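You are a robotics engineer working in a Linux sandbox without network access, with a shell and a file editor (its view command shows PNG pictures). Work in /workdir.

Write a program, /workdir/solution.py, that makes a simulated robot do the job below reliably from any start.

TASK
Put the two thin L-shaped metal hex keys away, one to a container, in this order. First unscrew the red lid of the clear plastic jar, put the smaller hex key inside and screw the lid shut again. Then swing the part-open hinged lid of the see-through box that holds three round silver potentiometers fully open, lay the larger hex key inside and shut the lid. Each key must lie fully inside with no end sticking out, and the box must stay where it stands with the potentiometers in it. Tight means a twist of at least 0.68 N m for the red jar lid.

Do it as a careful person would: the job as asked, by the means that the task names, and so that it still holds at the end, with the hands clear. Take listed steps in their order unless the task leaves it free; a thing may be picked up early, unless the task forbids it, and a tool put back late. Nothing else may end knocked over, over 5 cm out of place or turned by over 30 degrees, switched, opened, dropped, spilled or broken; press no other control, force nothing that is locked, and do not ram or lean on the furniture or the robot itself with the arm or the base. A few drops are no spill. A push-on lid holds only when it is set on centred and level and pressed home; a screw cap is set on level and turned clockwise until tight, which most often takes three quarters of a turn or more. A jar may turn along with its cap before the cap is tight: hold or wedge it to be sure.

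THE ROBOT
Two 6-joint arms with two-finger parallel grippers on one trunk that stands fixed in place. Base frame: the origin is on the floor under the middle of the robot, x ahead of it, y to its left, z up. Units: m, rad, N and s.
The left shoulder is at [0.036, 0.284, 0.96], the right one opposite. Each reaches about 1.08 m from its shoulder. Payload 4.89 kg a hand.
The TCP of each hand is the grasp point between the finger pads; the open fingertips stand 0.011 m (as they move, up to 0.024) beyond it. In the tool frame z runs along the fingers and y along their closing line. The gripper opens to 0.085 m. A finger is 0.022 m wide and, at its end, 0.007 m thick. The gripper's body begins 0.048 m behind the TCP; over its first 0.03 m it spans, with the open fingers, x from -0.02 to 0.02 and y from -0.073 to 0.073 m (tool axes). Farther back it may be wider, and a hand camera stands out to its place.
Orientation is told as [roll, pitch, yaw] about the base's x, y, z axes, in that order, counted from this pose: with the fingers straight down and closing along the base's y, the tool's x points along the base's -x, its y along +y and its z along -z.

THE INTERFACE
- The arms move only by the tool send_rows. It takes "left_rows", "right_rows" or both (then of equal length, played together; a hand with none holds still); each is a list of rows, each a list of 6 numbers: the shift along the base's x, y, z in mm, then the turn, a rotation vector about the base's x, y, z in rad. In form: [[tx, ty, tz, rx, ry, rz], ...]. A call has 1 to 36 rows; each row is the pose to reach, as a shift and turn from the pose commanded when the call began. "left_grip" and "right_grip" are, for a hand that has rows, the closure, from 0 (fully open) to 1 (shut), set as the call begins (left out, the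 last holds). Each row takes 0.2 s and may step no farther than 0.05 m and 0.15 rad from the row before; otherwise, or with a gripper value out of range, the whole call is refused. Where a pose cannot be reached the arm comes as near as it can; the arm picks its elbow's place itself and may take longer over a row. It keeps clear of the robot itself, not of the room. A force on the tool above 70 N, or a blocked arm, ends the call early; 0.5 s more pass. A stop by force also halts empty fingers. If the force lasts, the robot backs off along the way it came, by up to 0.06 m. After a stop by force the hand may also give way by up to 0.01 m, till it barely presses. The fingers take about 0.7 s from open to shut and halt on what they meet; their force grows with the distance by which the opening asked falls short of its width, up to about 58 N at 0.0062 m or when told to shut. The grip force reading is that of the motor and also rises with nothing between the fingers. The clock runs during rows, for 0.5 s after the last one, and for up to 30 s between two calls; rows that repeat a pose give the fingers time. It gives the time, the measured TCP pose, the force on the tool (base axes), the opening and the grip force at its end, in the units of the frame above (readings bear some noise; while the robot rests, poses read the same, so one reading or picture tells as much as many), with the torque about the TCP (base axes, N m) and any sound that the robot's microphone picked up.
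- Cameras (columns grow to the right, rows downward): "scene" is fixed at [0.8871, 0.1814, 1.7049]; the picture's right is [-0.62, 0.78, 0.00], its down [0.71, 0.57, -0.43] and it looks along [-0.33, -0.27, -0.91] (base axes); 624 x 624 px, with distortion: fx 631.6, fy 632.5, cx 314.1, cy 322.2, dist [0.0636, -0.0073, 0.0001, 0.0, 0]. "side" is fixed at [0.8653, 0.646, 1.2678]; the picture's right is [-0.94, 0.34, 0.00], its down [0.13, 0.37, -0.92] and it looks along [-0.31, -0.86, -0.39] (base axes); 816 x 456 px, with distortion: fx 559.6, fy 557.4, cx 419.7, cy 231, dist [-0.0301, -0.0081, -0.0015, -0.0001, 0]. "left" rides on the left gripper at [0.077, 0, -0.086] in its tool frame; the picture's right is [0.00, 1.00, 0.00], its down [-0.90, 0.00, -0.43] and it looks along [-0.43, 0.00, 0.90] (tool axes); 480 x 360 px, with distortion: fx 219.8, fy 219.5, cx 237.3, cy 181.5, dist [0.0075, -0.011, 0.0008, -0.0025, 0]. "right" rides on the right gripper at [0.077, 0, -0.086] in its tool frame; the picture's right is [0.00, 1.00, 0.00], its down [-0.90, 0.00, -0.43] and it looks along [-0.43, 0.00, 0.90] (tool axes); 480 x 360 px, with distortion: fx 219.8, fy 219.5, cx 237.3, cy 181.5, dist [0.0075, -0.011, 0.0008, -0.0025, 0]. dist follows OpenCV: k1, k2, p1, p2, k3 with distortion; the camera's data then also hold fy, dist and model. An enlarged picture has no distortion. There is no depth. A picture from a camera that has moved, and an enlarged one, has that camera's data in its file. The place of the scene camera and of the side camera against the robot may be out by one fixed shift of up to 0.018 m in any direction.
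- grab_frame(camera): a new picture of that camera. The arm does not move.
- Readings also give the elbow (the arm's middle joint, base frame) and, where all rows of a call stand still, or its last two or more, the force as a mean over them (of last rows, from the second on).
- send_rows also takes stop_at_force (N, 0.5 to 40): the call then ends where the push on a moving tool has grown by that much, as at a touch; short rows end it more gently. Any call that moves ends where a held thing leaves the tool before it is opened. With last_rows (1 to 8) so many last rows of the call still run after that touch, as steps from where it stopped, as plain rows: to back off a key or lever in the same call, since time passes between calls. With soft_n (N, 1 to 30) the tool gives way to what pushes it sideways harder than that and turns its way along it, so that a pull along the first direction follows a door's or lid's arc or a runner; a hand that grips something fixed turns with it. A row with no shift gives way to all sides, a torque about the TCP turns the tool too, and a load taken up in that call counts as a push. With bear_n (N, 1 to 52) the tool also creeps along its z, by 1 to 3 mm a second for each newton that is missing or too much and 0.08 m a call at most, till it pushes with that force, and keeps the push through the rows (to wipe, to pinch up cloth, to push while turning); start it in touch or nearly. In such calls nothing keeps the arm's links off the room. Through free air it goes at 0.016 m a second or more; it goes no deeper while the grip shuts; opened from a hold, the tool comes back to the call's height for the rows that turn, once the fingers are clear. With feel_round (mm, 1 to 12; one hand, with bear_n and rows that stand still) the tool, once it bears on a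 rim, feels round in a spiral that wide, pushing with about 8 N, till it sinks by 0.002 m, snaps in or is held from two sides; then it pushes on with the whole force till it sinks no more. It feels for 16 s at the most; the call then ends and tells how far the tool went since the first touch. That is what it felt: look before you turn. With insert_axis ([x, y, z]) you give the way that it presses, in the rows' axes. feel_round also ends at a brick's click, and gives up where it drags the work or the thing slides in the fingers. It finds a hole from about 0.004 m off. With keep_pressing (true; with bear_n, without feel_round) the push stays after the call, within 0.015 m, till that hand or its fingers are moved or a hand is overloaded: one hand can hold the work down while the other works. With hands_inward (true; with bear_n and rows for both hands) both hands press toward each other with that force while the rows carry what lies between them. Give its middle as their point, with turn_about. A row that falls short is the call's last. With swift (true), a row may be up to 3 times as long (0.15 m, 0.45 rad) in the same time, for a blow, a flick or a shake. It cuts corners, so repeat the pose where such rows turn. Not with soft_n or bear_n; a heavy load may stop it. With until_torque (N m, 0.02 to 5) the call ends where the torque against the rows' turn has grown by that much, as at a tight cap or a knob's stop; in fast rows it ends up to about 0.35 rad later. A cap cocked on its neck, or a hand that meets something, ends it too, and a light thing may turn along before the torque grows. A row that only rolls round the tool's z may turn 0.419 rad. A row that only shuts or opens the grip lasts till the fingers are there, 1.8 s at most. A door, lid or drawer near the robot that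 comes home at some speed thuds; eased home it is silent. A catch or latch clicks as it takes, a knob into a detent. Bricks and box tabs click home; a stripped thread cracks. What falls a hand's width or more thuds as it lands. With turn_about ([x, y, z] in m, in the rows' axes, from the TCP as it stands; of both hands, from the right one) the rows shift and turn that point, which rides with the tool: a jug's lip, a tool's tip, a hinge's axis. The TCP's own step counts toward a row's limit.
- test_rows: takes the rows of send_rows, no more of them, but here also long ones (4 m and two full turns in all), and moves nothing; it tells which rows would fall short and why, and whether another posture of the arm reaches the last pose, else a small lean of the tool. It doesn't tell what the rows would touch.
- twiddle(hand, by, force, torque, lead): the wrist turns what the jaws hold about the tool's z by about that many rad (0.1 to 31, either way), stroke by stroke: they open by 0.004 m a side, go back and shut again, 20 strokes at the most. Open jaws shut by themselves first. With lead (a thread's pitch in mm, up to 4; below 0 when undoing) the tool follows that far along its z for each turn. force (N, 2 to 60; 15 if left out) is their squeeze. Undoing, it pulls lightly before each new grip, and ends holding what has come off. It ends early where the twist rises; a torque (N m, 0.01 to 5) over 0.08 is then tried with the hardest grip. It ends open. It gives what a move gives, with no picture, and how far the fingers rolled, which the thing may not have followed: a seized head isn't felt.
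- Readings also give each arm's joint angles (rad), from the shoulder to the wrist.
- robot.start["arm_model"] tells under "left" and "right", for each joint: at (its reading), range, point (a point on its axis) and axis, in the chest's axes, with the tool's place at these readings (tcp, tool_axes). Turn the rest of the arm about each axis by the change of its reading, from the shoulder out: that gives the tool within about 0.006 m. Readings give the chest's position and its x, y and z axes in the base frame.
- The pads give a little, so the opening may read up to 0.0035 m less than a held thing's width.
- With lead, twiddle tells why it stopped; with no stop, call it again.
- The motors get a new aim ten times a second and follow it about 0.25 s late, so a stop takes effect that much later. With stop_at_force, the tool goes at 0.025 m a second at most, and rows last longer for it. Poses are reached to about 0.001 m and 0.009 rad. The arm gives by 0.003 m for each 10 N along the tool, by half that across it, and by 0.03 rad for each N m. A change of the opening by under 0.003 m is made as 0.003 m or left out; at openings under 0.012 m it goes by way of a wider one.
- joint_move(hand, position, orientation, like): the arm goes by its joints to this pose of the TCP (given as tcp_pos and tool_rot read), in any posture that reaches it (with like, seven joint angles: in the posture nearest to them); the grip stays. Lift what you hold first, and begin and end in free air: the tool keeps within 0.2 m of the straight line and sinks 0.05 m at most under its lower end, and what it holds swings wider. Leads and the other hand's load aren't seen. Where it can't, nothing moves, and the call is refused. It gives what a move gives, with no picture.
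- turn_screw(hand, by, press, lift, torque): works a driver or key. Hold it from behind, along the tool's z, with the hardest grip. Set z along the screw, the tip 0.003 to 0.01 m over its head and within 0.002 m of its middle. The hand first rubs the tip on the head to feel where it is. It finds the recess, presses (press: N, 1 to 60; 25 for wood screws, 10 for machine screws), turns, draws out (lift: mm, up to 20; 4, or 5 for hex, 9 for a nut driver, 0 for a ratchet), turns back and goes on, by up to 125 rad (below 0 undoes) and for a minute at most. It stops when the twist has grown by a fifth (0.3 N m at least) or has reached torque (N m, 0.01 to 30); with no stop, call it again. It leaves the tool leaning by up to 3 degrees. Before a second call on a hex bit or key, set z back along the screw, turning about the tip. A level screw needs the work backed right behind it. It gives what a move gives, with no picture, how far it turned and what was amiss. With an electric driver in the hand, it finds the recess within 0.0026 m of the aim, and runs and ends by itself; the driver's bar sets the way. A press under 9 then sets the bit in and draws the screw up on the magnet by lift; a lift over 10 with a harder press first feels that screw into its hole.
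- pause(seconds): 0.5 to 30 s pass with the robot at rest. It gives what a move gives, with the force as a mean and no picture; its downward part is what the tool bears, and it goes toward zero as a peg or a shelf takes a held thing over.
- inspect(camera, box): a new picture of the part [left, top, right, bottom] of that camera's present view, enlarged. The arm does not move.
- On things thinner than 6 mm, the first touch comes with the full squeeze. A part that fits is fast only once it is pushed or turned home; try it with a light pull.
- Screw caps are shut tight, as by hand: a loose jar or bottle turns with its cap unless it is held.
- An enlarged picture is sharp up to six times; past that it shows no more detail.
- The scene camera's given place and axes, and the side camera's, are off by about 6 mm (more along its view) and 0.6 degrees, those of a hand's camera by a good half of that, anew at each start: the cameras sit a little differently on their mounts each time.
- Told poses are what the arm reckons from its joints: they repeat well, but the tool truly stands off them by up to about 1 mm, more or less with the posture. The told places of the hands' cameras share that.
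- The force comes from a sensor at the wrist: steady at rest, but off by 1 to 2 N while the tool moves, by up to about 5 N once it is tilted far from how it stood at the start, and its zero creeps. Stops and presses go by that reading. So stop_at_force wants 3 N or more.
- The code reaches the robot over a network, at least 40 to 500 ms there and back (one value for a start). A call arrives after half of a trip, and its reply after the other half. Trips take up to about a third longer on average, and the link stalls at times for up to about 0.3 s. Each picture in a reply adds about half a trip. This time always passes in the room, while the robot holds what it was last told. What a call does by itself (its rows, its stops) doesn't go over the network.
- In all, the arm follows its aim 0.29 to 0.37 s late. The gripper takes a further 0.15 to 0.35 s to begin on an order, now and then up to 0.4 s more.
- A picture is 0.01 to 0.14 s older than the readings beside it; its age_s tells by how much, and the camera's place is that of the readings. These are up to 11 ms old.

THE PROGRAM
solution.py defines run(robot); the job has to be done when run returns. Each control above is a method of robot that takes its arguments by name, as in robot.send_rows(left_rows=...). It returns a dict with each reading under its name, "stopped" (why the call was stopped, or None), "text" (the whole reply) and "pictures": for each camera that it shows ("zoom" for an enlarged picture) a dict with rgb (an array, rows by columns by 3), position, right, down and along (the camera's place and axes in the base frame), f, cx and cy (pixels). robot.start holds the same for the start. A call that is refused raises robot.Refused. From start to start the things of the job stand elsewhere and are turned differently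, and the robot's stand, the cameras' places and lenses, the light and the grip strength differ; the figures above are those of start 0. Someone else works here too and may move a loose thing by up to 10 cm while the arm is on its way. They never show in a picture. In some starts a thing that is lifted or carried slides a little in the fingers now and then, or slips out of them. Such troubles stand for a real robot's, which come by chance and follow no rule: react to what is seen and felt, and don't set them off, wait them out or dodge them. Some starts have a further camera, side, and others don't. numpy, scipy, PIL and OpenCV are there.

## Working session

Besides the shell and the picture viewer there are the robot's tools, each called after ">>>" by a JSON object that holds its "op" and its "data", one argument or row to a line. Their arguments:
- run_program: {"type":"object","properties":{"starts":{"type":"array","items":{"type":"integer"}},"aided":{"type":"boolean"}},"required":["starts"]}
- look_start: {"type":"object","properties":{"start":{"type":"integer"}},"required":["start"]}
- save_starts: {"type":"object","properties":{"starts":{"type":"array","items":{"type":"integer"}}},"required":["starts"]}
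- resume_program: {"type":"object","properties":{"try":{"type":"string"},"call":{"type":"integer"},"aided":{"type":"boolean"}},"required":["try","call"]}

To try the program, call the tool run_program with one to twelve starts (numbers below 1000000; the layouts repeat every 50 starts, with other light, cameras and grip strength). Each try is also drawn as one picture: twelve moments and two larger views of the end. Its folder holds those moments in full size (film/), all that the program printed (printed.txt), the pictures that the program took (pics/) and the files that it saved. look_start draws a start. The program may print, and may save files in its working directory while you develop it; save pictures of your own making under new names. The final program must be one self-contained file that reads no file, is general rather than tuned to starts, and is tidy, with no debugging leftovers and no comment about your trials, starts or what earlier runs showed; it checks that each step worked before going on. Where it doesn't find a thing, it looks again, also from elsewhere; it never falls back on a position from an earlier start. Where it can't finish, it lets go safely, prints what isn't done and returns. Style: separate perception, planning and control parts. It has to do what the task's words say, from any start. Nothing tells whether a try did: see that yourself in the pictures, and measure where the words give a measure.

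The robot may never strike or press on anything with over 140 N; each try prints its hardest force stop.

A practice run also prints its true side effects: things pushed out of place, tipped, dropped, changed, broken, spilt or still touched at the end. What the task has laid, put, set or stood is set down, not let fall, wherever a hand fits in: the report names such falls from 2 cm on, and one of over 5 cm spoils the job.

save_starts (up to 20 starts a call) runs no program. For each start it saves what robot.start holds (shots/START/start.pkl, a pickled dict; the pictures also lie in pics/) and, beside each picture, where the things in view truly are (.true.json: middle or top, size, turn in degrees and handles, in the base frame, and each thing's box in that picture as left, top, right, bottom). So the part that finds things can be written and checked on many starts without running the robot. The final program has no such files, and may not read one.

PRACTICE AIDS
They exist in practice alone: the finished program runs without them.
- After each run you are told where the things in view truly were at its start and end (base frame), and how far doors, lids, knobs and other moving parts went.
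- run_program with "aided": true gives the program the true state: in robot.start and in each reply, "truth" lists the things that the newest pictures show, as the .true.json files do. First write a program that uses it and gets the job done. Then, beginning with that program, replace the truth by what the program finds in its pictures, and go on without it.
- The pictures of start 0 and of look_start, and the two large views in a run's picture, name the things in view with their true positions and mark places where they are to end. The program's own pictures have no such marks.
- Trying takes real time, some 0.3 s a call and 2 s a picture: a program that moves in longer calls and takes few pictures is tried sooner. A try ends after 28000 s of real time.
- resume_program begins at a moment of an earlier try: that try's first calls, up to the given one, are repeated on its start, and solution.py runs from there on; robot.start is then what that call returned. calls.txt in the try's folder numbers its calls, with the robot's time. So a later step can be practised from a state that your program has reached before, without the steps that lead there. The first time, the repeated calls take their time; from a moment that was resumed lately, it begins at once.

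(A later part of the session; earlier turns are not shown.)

```bash
cd /workdir && ls runs | tail -20 && wc -l src/*.py && cat src/60_job.py
```

```text
023_start19
023_start6
024_start0
024_start12
024_start13
024_start6
025_start0
025_start12
025_start13
025_start19
026_start55
026_start58
026_start65
026_start72
026_start76
026_start77
026_start89
026_start96
026_start97
026_start98
    17 src/00_header.py
   126 src/10_geometry.py
   114 src/15_shapes.py
    78 src/20_view.py
    81 src/21_survey.py
    76 src/22_ground.py
   173 src/23_keys.py
    49 src/24_jar.py
    95 src/25_box.py
    93 src/26_sights.py
    65 src/30_chain.py
   187 src/31_routes.py
    82 src/32_layout.py
   190 src/33_keyplans.py
   105 src/34_lidplans.py
   125 src/40_control.py
    59 src/41_mover.py
   133 src/42_skills.py
   198 src/50_lookout.py
   364 src/60_job.py
  2410 total
# ======================================================================================
# The job
# ======================================================================================

class Job:
    """The steps of the job. Each has a check that looks at how things stand, and is taken until that check passes."""
    TRIES, SEARCHES = 15, 3

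    def __init__(self, rig, ground):
        self.layout = Layout(ground)
        self.mover = Mover(rig, self.layout)
        self.look = Lookout(rig, self.mover, self.layout)
        self.twist, self.flap_pushes, self.flap_level = 0.0, 0, math.inf

    # ---- Laying things down ----

    def leave_load(self, arm, floor):
        """Notes that what the hand carried lies below it now, on a floor of that height."""
        load, key, arm.load = arm.load, arm.load.key, None
        if key:
            place, axes = arm.pose.times(key.pose)
            level = Pose(lift(place, floor + key.size.thick / 2), about_z(bearing(axes[:, 0])))
            self.layout.keys[key.size] = key._replace(pose=level)
        elif load is LID_LOAD:
            self.layout.lid = lift(arm.pose.p, floor + LID_HEIGHT)
        else:
            self.layout.jar = lift(arm.pose.p, floor)

    def lay_down(self, arm, pose, floor):
        self.mover.go(arm, pose.shifted(0.015 * UP))
        set_down(arm, pose)
        self.leave_load(arm, floor)
        arm.nudge(0.035 * UP, step=0.01)

    def lay_aside(self, arm, taker):
        """Lays the load on a free spot where the taker can get at it."""
        layout, relief, key = self.layout, self.mover.relief(), arm.load.key
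        pose = plan_handover(arm, key, taker, relief) if key else plan_lid_rest(arm, relief, layout.jar)
        self.lay_down(arm, pose, layout.ground.height)

    # ---- The jar ----

    def hold_jar(self):
        layout, mover = self.layout, self.mover
        hold = plan_hold(mover.arms, mover.relief('jar'), layout.jar)
        holder = hold.holder
        mover.flip(holder, hold.ready(layout.jar))
        holder.set_opening(FULL_OPENING)
        self.look.mind_the_jar(holder)
        mover.go(holder, hold.holding(layout.jar).backed(RUN_UP))
        seen = self.look.glance(holder, JAR, layout.jar)
        print('holder sees', seen and (1000 * (seen.centre - layout.jar)).round(1))  #dev
        if seen is None or apart(seen.centre, layout.jar) > 0.008:
            raise Trouble('the jar is not where it was')
        aside = heading(hold.way + math.pi / 2)
        layout.jar = layout.jar + aside * dot(seen.centre - layout.jar, aside)
        holder.move(hold.holding(layout.jar).backed(RUN_UP))
        if holder.move(hold.holding(layout.jar), 0.005, stop_at_force=5.0):
            raise Trouble('the hand met something on its way to the jar')
        grip_across(holder, 2 * JAR_RADIUS, 'jar')
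        self.look.jar()
        return hold

    def reach_for(self, top, arm, grip):
        """Brings the open fingers down about the lid or the jar's neck, after a last look at it."""
        arm.set_opening(FULL_OPENING)
        self.mover.go(arm, grip.shifted(0.035 * UP))
        if self.look.seems_moved(arm, top):
            raise Trouble('the jar or its lid is not where it was')
        come_down(arm, grip)

    def take_lid(self, arm, yaw):
        """Picks the loose lid up from the bench, with the hand turned to about that yaw."""
        self.look.loose_lid()
        cost, grip = plan_lid_grip(arm, self.mover.relief('lid'), self.layout.lid, yaw)
        if np.isinf(cost):
            raise Trouble('the hand finds no room at the jar lid')
        self.reach_for(self.layout.lid, arm, grip)
        grip_across(arm, 2 * LID_RADIUS, 'jar lid')
        self.layout.lid = None
        lift_off(arm, LID_LOAD)

    def put_jar_back(self):
        """Takes a jar that somebody has put in an awkward place back to where it stood at first."""
        layout = self.layout
        self.look.jar()
        foot = layout.jar
        arm, grip = plan_jar_grip(self.mover.arms, self.mover.relief('jar'), foot, layout.jar_home)
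        self.reach_for(layout.jar_top, arm, grip)
        load = Load('jar', grip_across(arm, 2 * RING_RADIUS, 'jar', 0.012), grip.local(circle(foot, JAR_RADIUS)))
        layout.jar, layout.lid = None, None if layout.jar_covered else layout.lid
        lift_off(arm, load)
        self.lay_down(arm, grip.shifted(layout.jar_home - foot), layout.ground.height)
        self.look.jar()

    def jar_is_open(self):
        self.look.jar()
        return not self.layout.jar_covered

    def open_jar(self):
        hold = self.hold_jar()
        self.reach_for(self.layout.lid, hold.turner, hold.turning(self.layout.lid, 0.0))
        unscrew(hold.turner)
        self.layout.lid = None
        lift_off(hold.turner, LID_LOAD)
        self.lay_aside(hold.turner, hold.turner)
        self.mover.unflip(hold.holder)

    def jar_is_shut(self):
        self.look.jar()
        return self.layout.jar_covered and self.twist > TIGHTEN_TO

    def shut_jar(self):
        layout, mover = self.layout, self.mover
        if layout.jar_covered:
            self.open_jar()
        hold = self.hold_jar()
        turner, seat = hold.turner, hold.turning(layout.jar + (SHUT_JAR_HEIGHT + 0.003) * UP, 1.0)
        self.take_lid(turner, bearing(-seat.R[:, 0]))
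        mover.go(turner, seat.shifted(0.024 * UP))
        seat_lid(turner, seat.p[2])
        turner.load, layout.lid = None, seat.p
        screw_on(turner, seat)
        self.twist = tighten(turner)
        turner.set_opening(FULL_OPENING)
        turner.nudge(0.04 * UP, step=0.01)
        mover.unflip(hold.holder)

    # ---- The keys ----

    def takers(self, place):
        """The arms that reach down from straight above a place, the nearest first."""
        arms = sorted(self.mover.arms, key=lambda arm: apart(arm.chain.base, place))
        return [arm for arm in arms if arm.chain.solve(Pose(place + 0.13 * UP, hand_axes(0.0)))[0][2] > 0.45] or arms[:1]

    def last_look(self, grasp, key):
        """The grasp of a level key, set right by a look from just above it."""
        grasp.arm.set_opening(grasp.opening)
        self.mover.go(grasp.arm, at_level(grasp.arm, grasp.pose, grasp.pose.p[2] + 2 * HOVER))
        seen = self.look.glance(grasp.arm, KeySight(key.size), key.middle)
        print('hover look', seen and (1000 * length(seen.line() - key.line()).max()).round(1), round(grasp.cost, 2))  #dev
        if seen and seen.is_like(key, 0.006):
            return grasp._replace(pose=grasp.pose.shifted(seen.middle - key.middle))
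        self.layout.doubted.append(key)
        if not self.look.key(key.size).is_like(key, 0.006):
            raise Trouble(f'the {key.size.name} does not lie as it seemed to')
        return grasp

    def hover(self, arm, pose, opening):
        if abs(arm.opening - opening) > 0.002:
            arm.set_opening(opening)
        self.mover.go(arm, pose.shifted(HOVER * UP))

    def pinch(self, grasp, key, floor):
        if key.is_level:
            grasp = self.last_look(grasp, key)
        self.hover(grasp.arm, grasp.pose, grasp.opening)
        self.layout.doubted.append(key)
        set_tips_down(grasp.arm, grasp.pose, floor, 0.0005)
        load = grip_key(grasp)
        self.layout.doubted.clear()
        del self.layout.keys[key.size]
        lift_off(grasp.arm, load)

    def push_clear(self, key, floor, relief):
        self.layout.doubted.append(key)
        arm, pose, shift = plan_shove(self.mover.arms, relief, key, floor)
        self.hover(arm, pose, 0.0)
        shove(arm, pose, floor, shift)
        self.layout.keys[key.size] = key._replace(pose=key.pose.shifted(shift / 3))

    def pick_up(self, key, takers):
        """Pinches the key, by a taker if that is not much harder, and tells the arm.

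        If the key cannot be taken as it lies, the lid is taken away from it or it gets a push, and None is told.
        """
        layout, line = self.layout, key.line()
        near_lid = layout.lid_is_loose and apart(line, layout.lid).min() < LID_RADIUS + 0.02
        on_lid = near_lid and line[:, 2].min() > layout.lid[2] - 0.005
        floor = layout.lid[2] if on_lid else layout.ground.height
        relief = self.mover.relief(key.size, 'lid') if on_lid else self.mover.relief(key.size)
        in_the_open = relief.room(lift(line, floor), MARGINS[-1]) > 0
        on_edge = not on_lid and (near_lid or in_the_open) and np.ptp(line[:, 2]) > 0.012
        grasps = [] if on_edge else plan_grasps(self.mover.arms, relief, key, floor)
        self.look.mind_the_jar(self.look.arm)
        if grasps:
            grasp = min(grasps, key=lambda grasp: grasp.cost + 1.5 * (grasp.arm not in takers))
            self.pinch(grasp, key, floor)
            return grasp.arm
        print('clearing', near_lid, on_lid, in_the_open, on_edge)  #dev
        if near_lid and not on_lid:
            arm = self.takers(layout.lid)[0]
            self.take_lid(arm, 0.0)
            self.lay_aside(arm, arm)
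        else:
            self.push_clear(key, floor, relief)
        return None

    def fetch_key(self, size, container):
        """Gets the key, level, into a hand that reaches the container, which has just been looked into; tells the arm."""
        takers, snapshot = self.takers(container), self.look.latest
        for _ in range(5):
            key = self.look.key(size)
            if key.is_level and snapshot:
                self.look.note_empty(size, container, snapshot)
            arm, snapshot = self.pick_up(key, takers), None
            if key.is_level and arm in takers:
                return arm
            if arm:
                self.lay_aside(arm, takers[0])
        raise Trouble(f'the {size.name} does not come to lie within reach')

    def key_is_in(self, size, holds, level):
        """Has the key come to lie in a container, which holds it at about that level over the bench?"""
        if size not in self.look.while_empty or self.look.key_is_near_its_place(size):
            return False
        area = self.look.change(size).area(holds, self.layout.ground.height + level)
        print('changed', round(1e6 * area))  #dev
        if area > 8e-5:
            self.layout.keys.pop(size, None)
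            return True
        was_let_in = size not in self.layout.keys
        return was_let_in and not self.look.key_is_anywhere(size)

    def small_key_is_stowed(self):
        return self.key_is_in(SMALL_KEY, self.layout.in_jar, JAR_FLOOR)

    def stow_small_key(self):
        """The key goes by way of the lid's top, where the fingers get a hold of it that is fit for the high way."""
        layout, mover = self.layout, self.mover
        self.look.loose_lid()
        self.look.jar()
        arm = self.fetch_key(SMALL_KEY, layout.jar)
        lay, grasp = plan_regrip(arm, arm.load.key, mover.relief('lid'), layout.lid)
        self.lay_down(arm, lay, layout.lid[2])
        arm.set_opening(grasp.opening)
        self.look.mind_the_jar(arm)
        mover.go(arm, grasp.pose.backed(HOVER))
        take_by_the_end(grasp)
        del layout.keys[SMALL_KEY]
        poses = plan_into_jar(arm, mover.relief(), grasp.held, layout.jar)
        mover.go(arm, poses[0])
        if self.look.seems_moved(arm, layout.jar_top):
            raise Trouble('the jar has been moved')
        let_in(arm, poses)

    def large_key_is_stowed(self):
        return self.key_is_in(LARGE_KEY, self.layout.in_box, POT_HEIGHT)

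    def stow_large_key(self):
        layout, mover = self.layout, self.mover
        self.look.box()
        arm = self.fetch_key(LARGE_KEY, layout.box.pose.p)
        poses = plan_into_box(arm, mover.relief(), arm.load.key, layout.box)
        mover.go(arm, poses[0])
        let_in(arm, poses)

    # ---- The box ----

    def push_flap(self, arm, poses):
        arm.set_opening(0.0)
        self.mover.go(arm, poses[0])
        if arm.follow(poses[1:]):
            raise Trouble('the hand met something at the lid of the box')

    def box_is_open(self):
        self.look.box()
        print('flap', round(math.degrees(self.layout.box.angle), 1))  #dev
        return self.flap_pushes > 0 and self.layout.box.angle > FLAP_OPEN - radians(6)

    def open_box(self):
        layout, mover = self.layout, self.mover
        beyond = radians(1.5) * min(self.flap_pushes, 3)
        self.push_flap(*plan_flap_opening(mover.arms, mover.relief('flap'), layout.box, beyond))
        self.flap_pushes += 1
        layout.box = layout.box._replace(angle=FLAP_OPEN)

    def box_is_shut(self):
        self.look.box()
        print('flap', round(math.degrees(self.layout.box.angle), 1))  #dev
        return self.flap_level < BOX_HEIGHT + 0.0055 and self.layout.box.angle < radians(9)

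    def shut_box(self):
        layout, mover = self.layout, self.mover
        arm, poses = plan_flap_closing(mover.arms, mover.relief('flap'), layout.box)
        self.push_flap(arm, poses)
        arm.touch_down(0.02, 5.0)
        self.flap_level = arm.pose.apply([PAD_HALF_WIDTH, 0, fingertip(0)])[2] - layout.ground.height
        print('pressed at', self.flap_level)  #dev
        arm.nudge(0.04 * UP, step=0.01)
        layout.box = layout.box._replace(angle=0.0)

    # ---- Taking the steps ----

    def free_hand(self, arm, on_the_spot):
        """Lays down what the hand carries, or notes where it was lost, and draws the hand back from the bench."""
        bench = self.layout.ground.height
        if arm.load:
            arm.rest()
            if arm.holds_load and not on_the_spot and arm.load.name != 'jar':
                return self.lay_aside(arm, arm)
            if arm.holds_load:
                arm.touch_down(arm.pose.p[2] - bench)
            self.leave_load(arm, bench)
        if arm.pose.p[2] < bench + 0.11:
            if arm.opening > 0.001:
                arm.set_opening(min(arm.opening + 0.012, FULL_OPENING))
            arm.move(arm.pose.backed(0.04), 0.01)

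    def recover(self):
        """Brings both arms into a state from which any step can begin."""
        for on_the_spot in (False, False, True):
            try:
                for arm in self.mover.free_arms:
                    self.free_hand(arm, on_the_spot)
                for arm in self.mover.arms:
                    if arm.flipped:
                        self.mover.unflip(arm)
                return
            except Trouble as trouble:
                print(f'Trouble in freeing the hands: {trouble}.')

    def achieve(self, name, is_done, act):
        searches = 0
        for count in range(self.TRIES + 1):
            try:
                if is_done():
                    print(f'Done: {name}.')
                    return True
                if count in (3, 6) and self.layout.jar_is_away:
                    self.put_jar_back()
                elif count < self.TRIES:
                    act()
            except Trouble as trouble:
                print(f'Trouble with "{name}": {trouble}.')
                self.recover()
                searches += isinstance(trouble, Missing)
                if searches == self.SEARCHES:
                    break
        return False

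    def run(self):
        steps = [('find the things', lambda: len(self.layout.keys) == 2, self.look.everything),
                 ('open the jar', self.jar_is_open, self.open_jar),
                 ('put the small key into the jar', self.small_key_is_stowed, self.stow_small_key),
                 ('screw the jar shut', self.jar_is_shut, self.shut_jar),
                 ('open the box', self.box_is_open, self.open_box),
                 ('lay the large key into the box', self.large_key_is_stowed, self.stow_large_key),
                 ('shut the box', self.box_is_shut, self.shut_box)]
        while steps and self.achieve(*steps[0]):
            steps.pop(0)
        if steps:
            print('Not done:', ', '.join(name for name, _, _ in steps))
        self.achieve('draw the hands back', lambda: all(map(self.mover.parked, self.mover.arms)), self.mover.park)


def run(robot):
    rig = Rig(robot)
    try:
        ground = survey(rig)
    except Trouble as trouble:
        print(f'Nothing is done: {trouble}.')
        return
    Job(rig, ground).run()
```

```bash
cd /workdir && cat src/50_lookout.py src/42_skills.py
```

```text
# ======================================================================================
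# Looking: perception and control together
# ======================================================================================

def survey(rig):
    """Shows the bench to the hands' cameras from high up, corrects all cameras by it, and gives the ground."""
    for arm in rig.arms.values():
        arm.set_opening(0.02)
        arm.follow(thinned(sweep(arm, park_pose(arm)), 0.04))
    scene, views = rig.picture('scene'), []
    for arm in rig.arms.values():
        for pose in survey_poses(arm):
            arm.follow(thinned(sweep(arm, pose), 0.04))
            views.append(rig.picture(arm.side))
        arm.follow(thinned(sweep(arm, park_pose(arm)), 0.04))
    corrections, height = calibrate(views, scene, guess_bench_height(*views[:2]))
    rig.corrections.update(corrections)
    return Ground([views[first:first + 2] for first in (0, 3, 5, 8)], height)


class Snapshot(NamedTuple):
    """A close view of a place, and how the hand stood for it."""
    view: View
    target: np.ndarray
    reach: float
    pose: Pose
    opening: float


class Lookout:
    """Finds the things of the job and keeps the layout up to date."""
    TILE_REACH, TILE_PITCH = 0.17, 0.22

    # Where the hand stands for a view, from the target and in its own axes.
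    CLOSE, FAR = (-0.06, 0.0, -0.125), (-0.06, 0.0, -0.24)
    SLANTED = (-0.07, 0.09, -0.11), (0.02, 0.0, -0.11), (-0.07, -0.09, -0.11)

    def __init__(self, rig, mover, layout):
        self.rig, self.mover, self.layout = rig, mover, layout
        ground = layout.ground
        row = lift(np.column_stack([np.zeros(4), self.TILE_PITCH * (np.arange(4) - 1.7)]), ground.height)
        self.tiles = row + np.outer(0.13 - ground.inset(row), heading(0.0))
        self.arm, self.latest, self.while_empty = None, None, {}

    def _scene_views(self):
        self.mover.park()
        return [(tile, self.rig.close_up('scene', tile, self.TILE_REACH)) for tile in self.tiles]

    def _hand_views(self):
        arms = (self._face(tile, self.FAR) for tile in self.tiles)
        return [(tile, self.rig.close_up(arm.side, tile, self.TILE_REACH)) for tile, arm in zip(self.tiles, arms) if arm]

    def _spots(self, sight, views):
        """The likeliest places of a thing, by wide views."""
        found = [spot for middle, view in views
                 for spot in sight.spot(view, Sheet.around(middle, self.TILE_REACH, 0.001), self.layout)]
        places = [place for _, place in sorted(found, key=lambda spot: -spot[0])]
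        return [place for count, place in enumerate(places)
                if all(apart(place, other) > 0.015 for other in places[:count])][:3]

    def _face(self, target, offset, swing=0.0):
        """Takes a hand to where its camera has a good view of the target; tells which arm, or None."""
        relief, options = self.mover.relief(), []
        for arm in self.mover.free_arms:
            cost, pose = plan_vantage(arm, relief, target, offset, swing)
            options.append((cost + 3 * apart(target, arm.chain.base) + 0.4 * self.mover.parked(arm), arm, pose))
        cost, arm, pose = min(options, key=lambda option: option[0])
        if np.isinf(cost):
            return None
        self.mover.go(arm, pose)
        return arm

    def glance(self, arm, sight, place):
        """What the hand's camera shows at a place from where the hand is."""
        place = lift(place, self.layout.ground.height)
        target = place + sight.height * UP
        view = self.rig.close_up(arm.side, target, sight.reach)
        self.arm, self.latest = arm, Snapshot(view, target, sight.reach, arm.pose, arm.opening)
        return sight.measure(view, place, self.layout)

    def _look_at(self, sight, places, swing=0.0):
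        for place in places:
            arm = self._face(lift(place, self.layout.ground.height + sight.height), self.CLOSE, swing)
            found = arm and self.glance(arm, sight, place)
            if found:
                return found
        return None

    def _look_near(self, sight, last):
        """Looks where the thing last was, and then round about that place."""
        def places():
            yield last
            if self.arm:
                yield from self._spots(sight, [(last, self.rig.close_up(self.arm.side, last, self.TILE_REACH))])[:2]

        return self._look_at(sight, places())

    def _look_askew(self, size, last):
        """Looks from three sides for a key that stands on edge, leans or hangs on something near that place."""
        layout, foot = self.layout, lift(last, self.layout.ground.height)
        height = 0.025 + (JAR_HEIGHT if apart(foot, layout.jar) < 2 * JAR_RADIUS else BOX_HEIGHT)
        change = self.change(size) if size in self.while_empty else None
        arms = (self._face(foot + height / 2 * UP, offset) for offset in self.SLANTED)
        views = [self.rig.close_up(arm.side, foot + height / 2 * UP, 0.09) for arm in arms if arm]
        in_the_open = layout.open_bench(circle(foot, 0.04)).all()
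        key = find_key_askew(views, change, size, foot, height, 0.27 if in_the_open else 0.35) if len(views) > 1 else None
        print('askew', size.name, foot.round(4).tolist(), round(height, 3), key and key.middle.round(3))  #dev
        return None if key is None or layout.encloses(key.line()) or layout.doubts(key) > 1 else key

    def _look_all_over(self, sight):
        """Searches the bench with the fixed camera, and then with the hands'."""
        for views, swing in ((self._scene_views, 1.2), (self._hand_views, -1.2)):
            found = self._look_at(sight, self._spots(sight, views()), swing)
            if found:
                return found
        self.layout.doubted.clear()
        raise Missing(f'the {sight.name} is not to be seen')

    def _find(self, sight, last):
        return (last is not None and self._look_near(sight, last)) or self._look_all_over(sight)

    def jar(self, guess=None):
        layout = self.layout
        centre, covered = self._find(JAR, guess if layout.jar is None else layout.jar)
        layout.jar = lift(centre, layout.ground.height)
        layout.lid = centre if covered else None if layout.jar_covered else layout.lid

    def loose_lid(self):
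        self.layout.lid = self._find(LOOSE_LID, self.layout.lid).centre

    def box(self, guess=None):
        layout = self.layout
        layout.box = self._find(BOX, layout.box.pose.p if layout.box else guess)

    def key_is_near_its_place(self, size):
        keys = self.layout.keys
        if size not in keys:
            return False
        found = self._look_near(KeySight(size), keys[size].middle)
        if not found or self.layout.doubts(found):
            found = self._look_askew(size, (found or keys[size]).middle) or found
        if found:
            keys[size] = found
        return bool(found)

    def key(self, size):
        if not self.key_is_near_its_place(size):
            self.layout.keys[size] = self._look_all_over(KeySight(size))
        return self.layout.keys[size]

    def key_is_anywhere(self, size):
        try:
            return bool(self.key(size))
        except Missing:
            return False

    def everything(self):
        overview = self._scene_views()

        def guess(sight):
            return next(iter(self._spots(sight, overview)), None)

        jar, box = guess(JAR), guess(BOX)
        for place, radius in ((jar, 0.06), (box, 0.08)):
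            if place is not None:
                self.layout.ground.strike(place, radius)
        self.jar(jar)
        self.layout.jar_home = self.layout.jar
        self.box(box)
        for size in (LARGE_KEY, SMALL_KEY):
            self.layout.keys[size] = self._find(KeySight(size), guess(KeySight(size)))

    def seems_moved(self, arm, top):
        """A quick look at the lid or the jar's ring, through the hand's camera or else through the fixed one."""
        verdicts = (still_there(self.rig.close_up(camera, top, JAR.reach), top) for camera in (arm.side, 'scene'))
        return next((not there for there in verdicts if there is not None), False)

    def mind_the_jar(self, arm):
        """Makes sure, before a hand goes low, that nobody has put the jar into its way."""
        before = self.layout.jar
        if self.seems_moved(arm, self.layout.jar_top):
            print('jar seems moved')  #dev
            self.jar()
            if apart(before, self.layout.jar) > 0.004:
                raise Trouble('the jar has been moved')

    def note_empty(self, size, container, snapshot):
        """Keeps the first snapshot of the key's empty container, for as long as that stands in the same place."""
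        if size not in self.while_empty or apart(self.while_empty[size][0], container) > 0.0025:
            self.while_empty[size] = container, snapshot

    def change(self, size):
        """Takes the snapshot of the key's empty container once more, and tells what has changed."""
        _, before = self.while_empty[size]
        arm = self.rig.arms[before.view.camera]
        self.mover.go(arm, before.pose)
        arm.set_opening(before.opening)
        return Change(before.view, self.rig.close_up(arm.side, before.target, before.reach), before.target)
# ======================================================================================
# Control: work in contact
# ======================================================================================

TIGHTEN_TO = 1.0


def grip_across(arm, width, name, tolerance=0.005):
    if abs(arm.set_opening(0.0) - width) > tolerance:
        arm.set_opening(FULL_OPENING)
        raise Trouble(f'the {arm.side} hand did not get hold of the {name}')
    return arm.opening


def lift_off(arm, load):
    """Lifts what the fingers have gripped, and makes sure that it has come along."""
    arm.load = load
    arm.nudge(HOVER * UP, step=0.006)
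    if not arm.holds_load:
        raise Trouble(f'the {load.name} is not in the {arm.side} hand')


def come_down(arm, pose):
    """Takes the open fingers straight down about a thing."""
    if arm.move(pose, 0.006, stop_at_force=5.0):
        raise Trouble(f'the {arm.side} hand met something on its way down')


def unscrew(arm):
    """Turns the lid stroke by stroke until a light pull takes it off; the hand begins open, about the lid."""
    rise = THREAD_PITCH * STROKE / math.tau * UP
    for stroke_count in range(1, 10):
        grip_across(arm, 2 * LID_RADIUS, 'jar lid')
        if arm.nudge(rise, STROKE):
            raise Trouble('the jar lid does not turn')
        if stroke_count >= 4:
            level = arm.pose
            if not arm.nudge(0.014 * UP, stop_at_force=6.0):
                return
            arm.move(level, 0.002)
        arm.set_opening(FULL_OPENING)
        arm.nudge(spin=-STROKE, spin_step=0.3)
    raise Trouble('the jar lid does not come off')


def seat_lid(arm, seated):
    """Sets the lid on the neck from just above the rim; where it catches on the rim, it feels round for the way in."""
    arm.touch_down(arm.pose.p[2] - seated + 0.006)
    if arm.pose.p[2] > seated + 0.006:
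        arm.feel_round(0.005)
    if abs(arm.pose.p[2] - seated) > 0.006:
        raise Trouble('the lid does not sit on the jar')


def screw_on(arm, start):
    """Turns the seated lid down, stroke by stroke from the start pose, until it binds."""
    sink = -THREAD_PITCH * STROKE / math.tau * UP
    for count in range(9):
        arm.set_opening(FULL_OPENING)
        arm.follow(between(arm.pose, start.shifted(min(count, 3) * sink), 0.003, 0.14))
        grip_across(arm, 2 * LID_RADIUS, 'jar lid')
        if arm.nudge(sink, -STROKE, spin_step=0.1, until_torque=0.5):
            print('bound in stroke', count)  #dev
            if count == 0:
                raise Trouble('the jar lid sits askew')
            return
    raise Trouble('the jar lid does not get tight')


def tighten(arm):
    """Goes on in small turns until the wrist, at rest, reads a twist well above the one asked; tells that twist."""
    arm.set_opening(FULL_OPENING)
    arm.rest()
    zero, twist = arm.torque[2], 0.0
    grip_across(arm, 2 * LID_RADIUS, 'jar lid')
    for _ in range(15):
        arm.nudge(spin=-0.035)
        twist = arm.torque[2] - zero
        if twist > TIGHTEN_TO:
            return twist
    raise Trouble(f'the jar lid takes a twist of only {twist:.2f} N m')


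def set_down(arm, pose):
    """Lowers the load at the pose until it is borne, and lets go."""
    if arm.move(pose.shifted(0.007 * UP), 0.008) or not arm.touch_down(0.016) or not arm.holds_load:
        raise Trouble(f'the {arm.load.name} was not set down')
    arm.set_opening(0.02 if arm.load.key else FULL_OPENING)


def grip_key(grasp):
    """Shuts the fingers on the key, and gives it as a load."""
    key = grasp.held
    if not -0.001 < grasp.arm.set_opening(0.0) - key.size.thick < 0.0018:
        grasp.arm.set_opening(grasp.opening)
        raise Trouble(f'the {grasp.arm.side} hand did not get hold of the {key.size.name}')
    return Load(key.size.name, key.size.thick, key.line(), key)


def set_tips_down(arm, pose, floor, ease):
    """Lowers the fingers to the pose; where they are to stand on a floor, they feel for it and ease off again."""
    on_floor = pose.apply(hand_points(arm.opening))[:, 2].min() < floor + 0.002
    come_down(arm, pose.shifted(0.007 * UP))
    if arm.touch_down(0.014 if on_floor else 0.007):
        arm.nudge(ease * UP)


def shove(arm, pose, floor, shift):
    set_tips_down(arm, pose, floor, 0.0015)
    arm.nudge(shift, step=0.004, stop_at_force=5.0)
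    arm.nudge(HOVER * UP, step=0.01)


def take_by_the_end(grasp):
    """Slides the fingers about the end of a key that sticks out into the air, and takes it."""
    grasp.arm.move(grasp.pose, 0.004, stop_at_force=4.0)
    lift_off(grasp.arm, grip_key(grasp))


def let_in(arm, poses):
    """Takes the key down along the poses, lets it go at the last, or at a touch just before, and comes back."""
    size = arm.load.key.size
    for pose in poses[1:]:
        if arm.move(pose, 0.004, stop_at_force=4.0):
            arm.nudge(0.003 * UP)
            break
    arrived = arm.holds_load and arm.pose.p[2] < poses[-1].p[2] + 0.007
    if arrived:
        arm.set_opening(release_opening(size))
        arm.load = None
    arm.move(poses[0].shifted(0.01 * UP), 0.01)
    if not arrived:
        raise Trouble(f'the {size.name} did not go in as planned')
```

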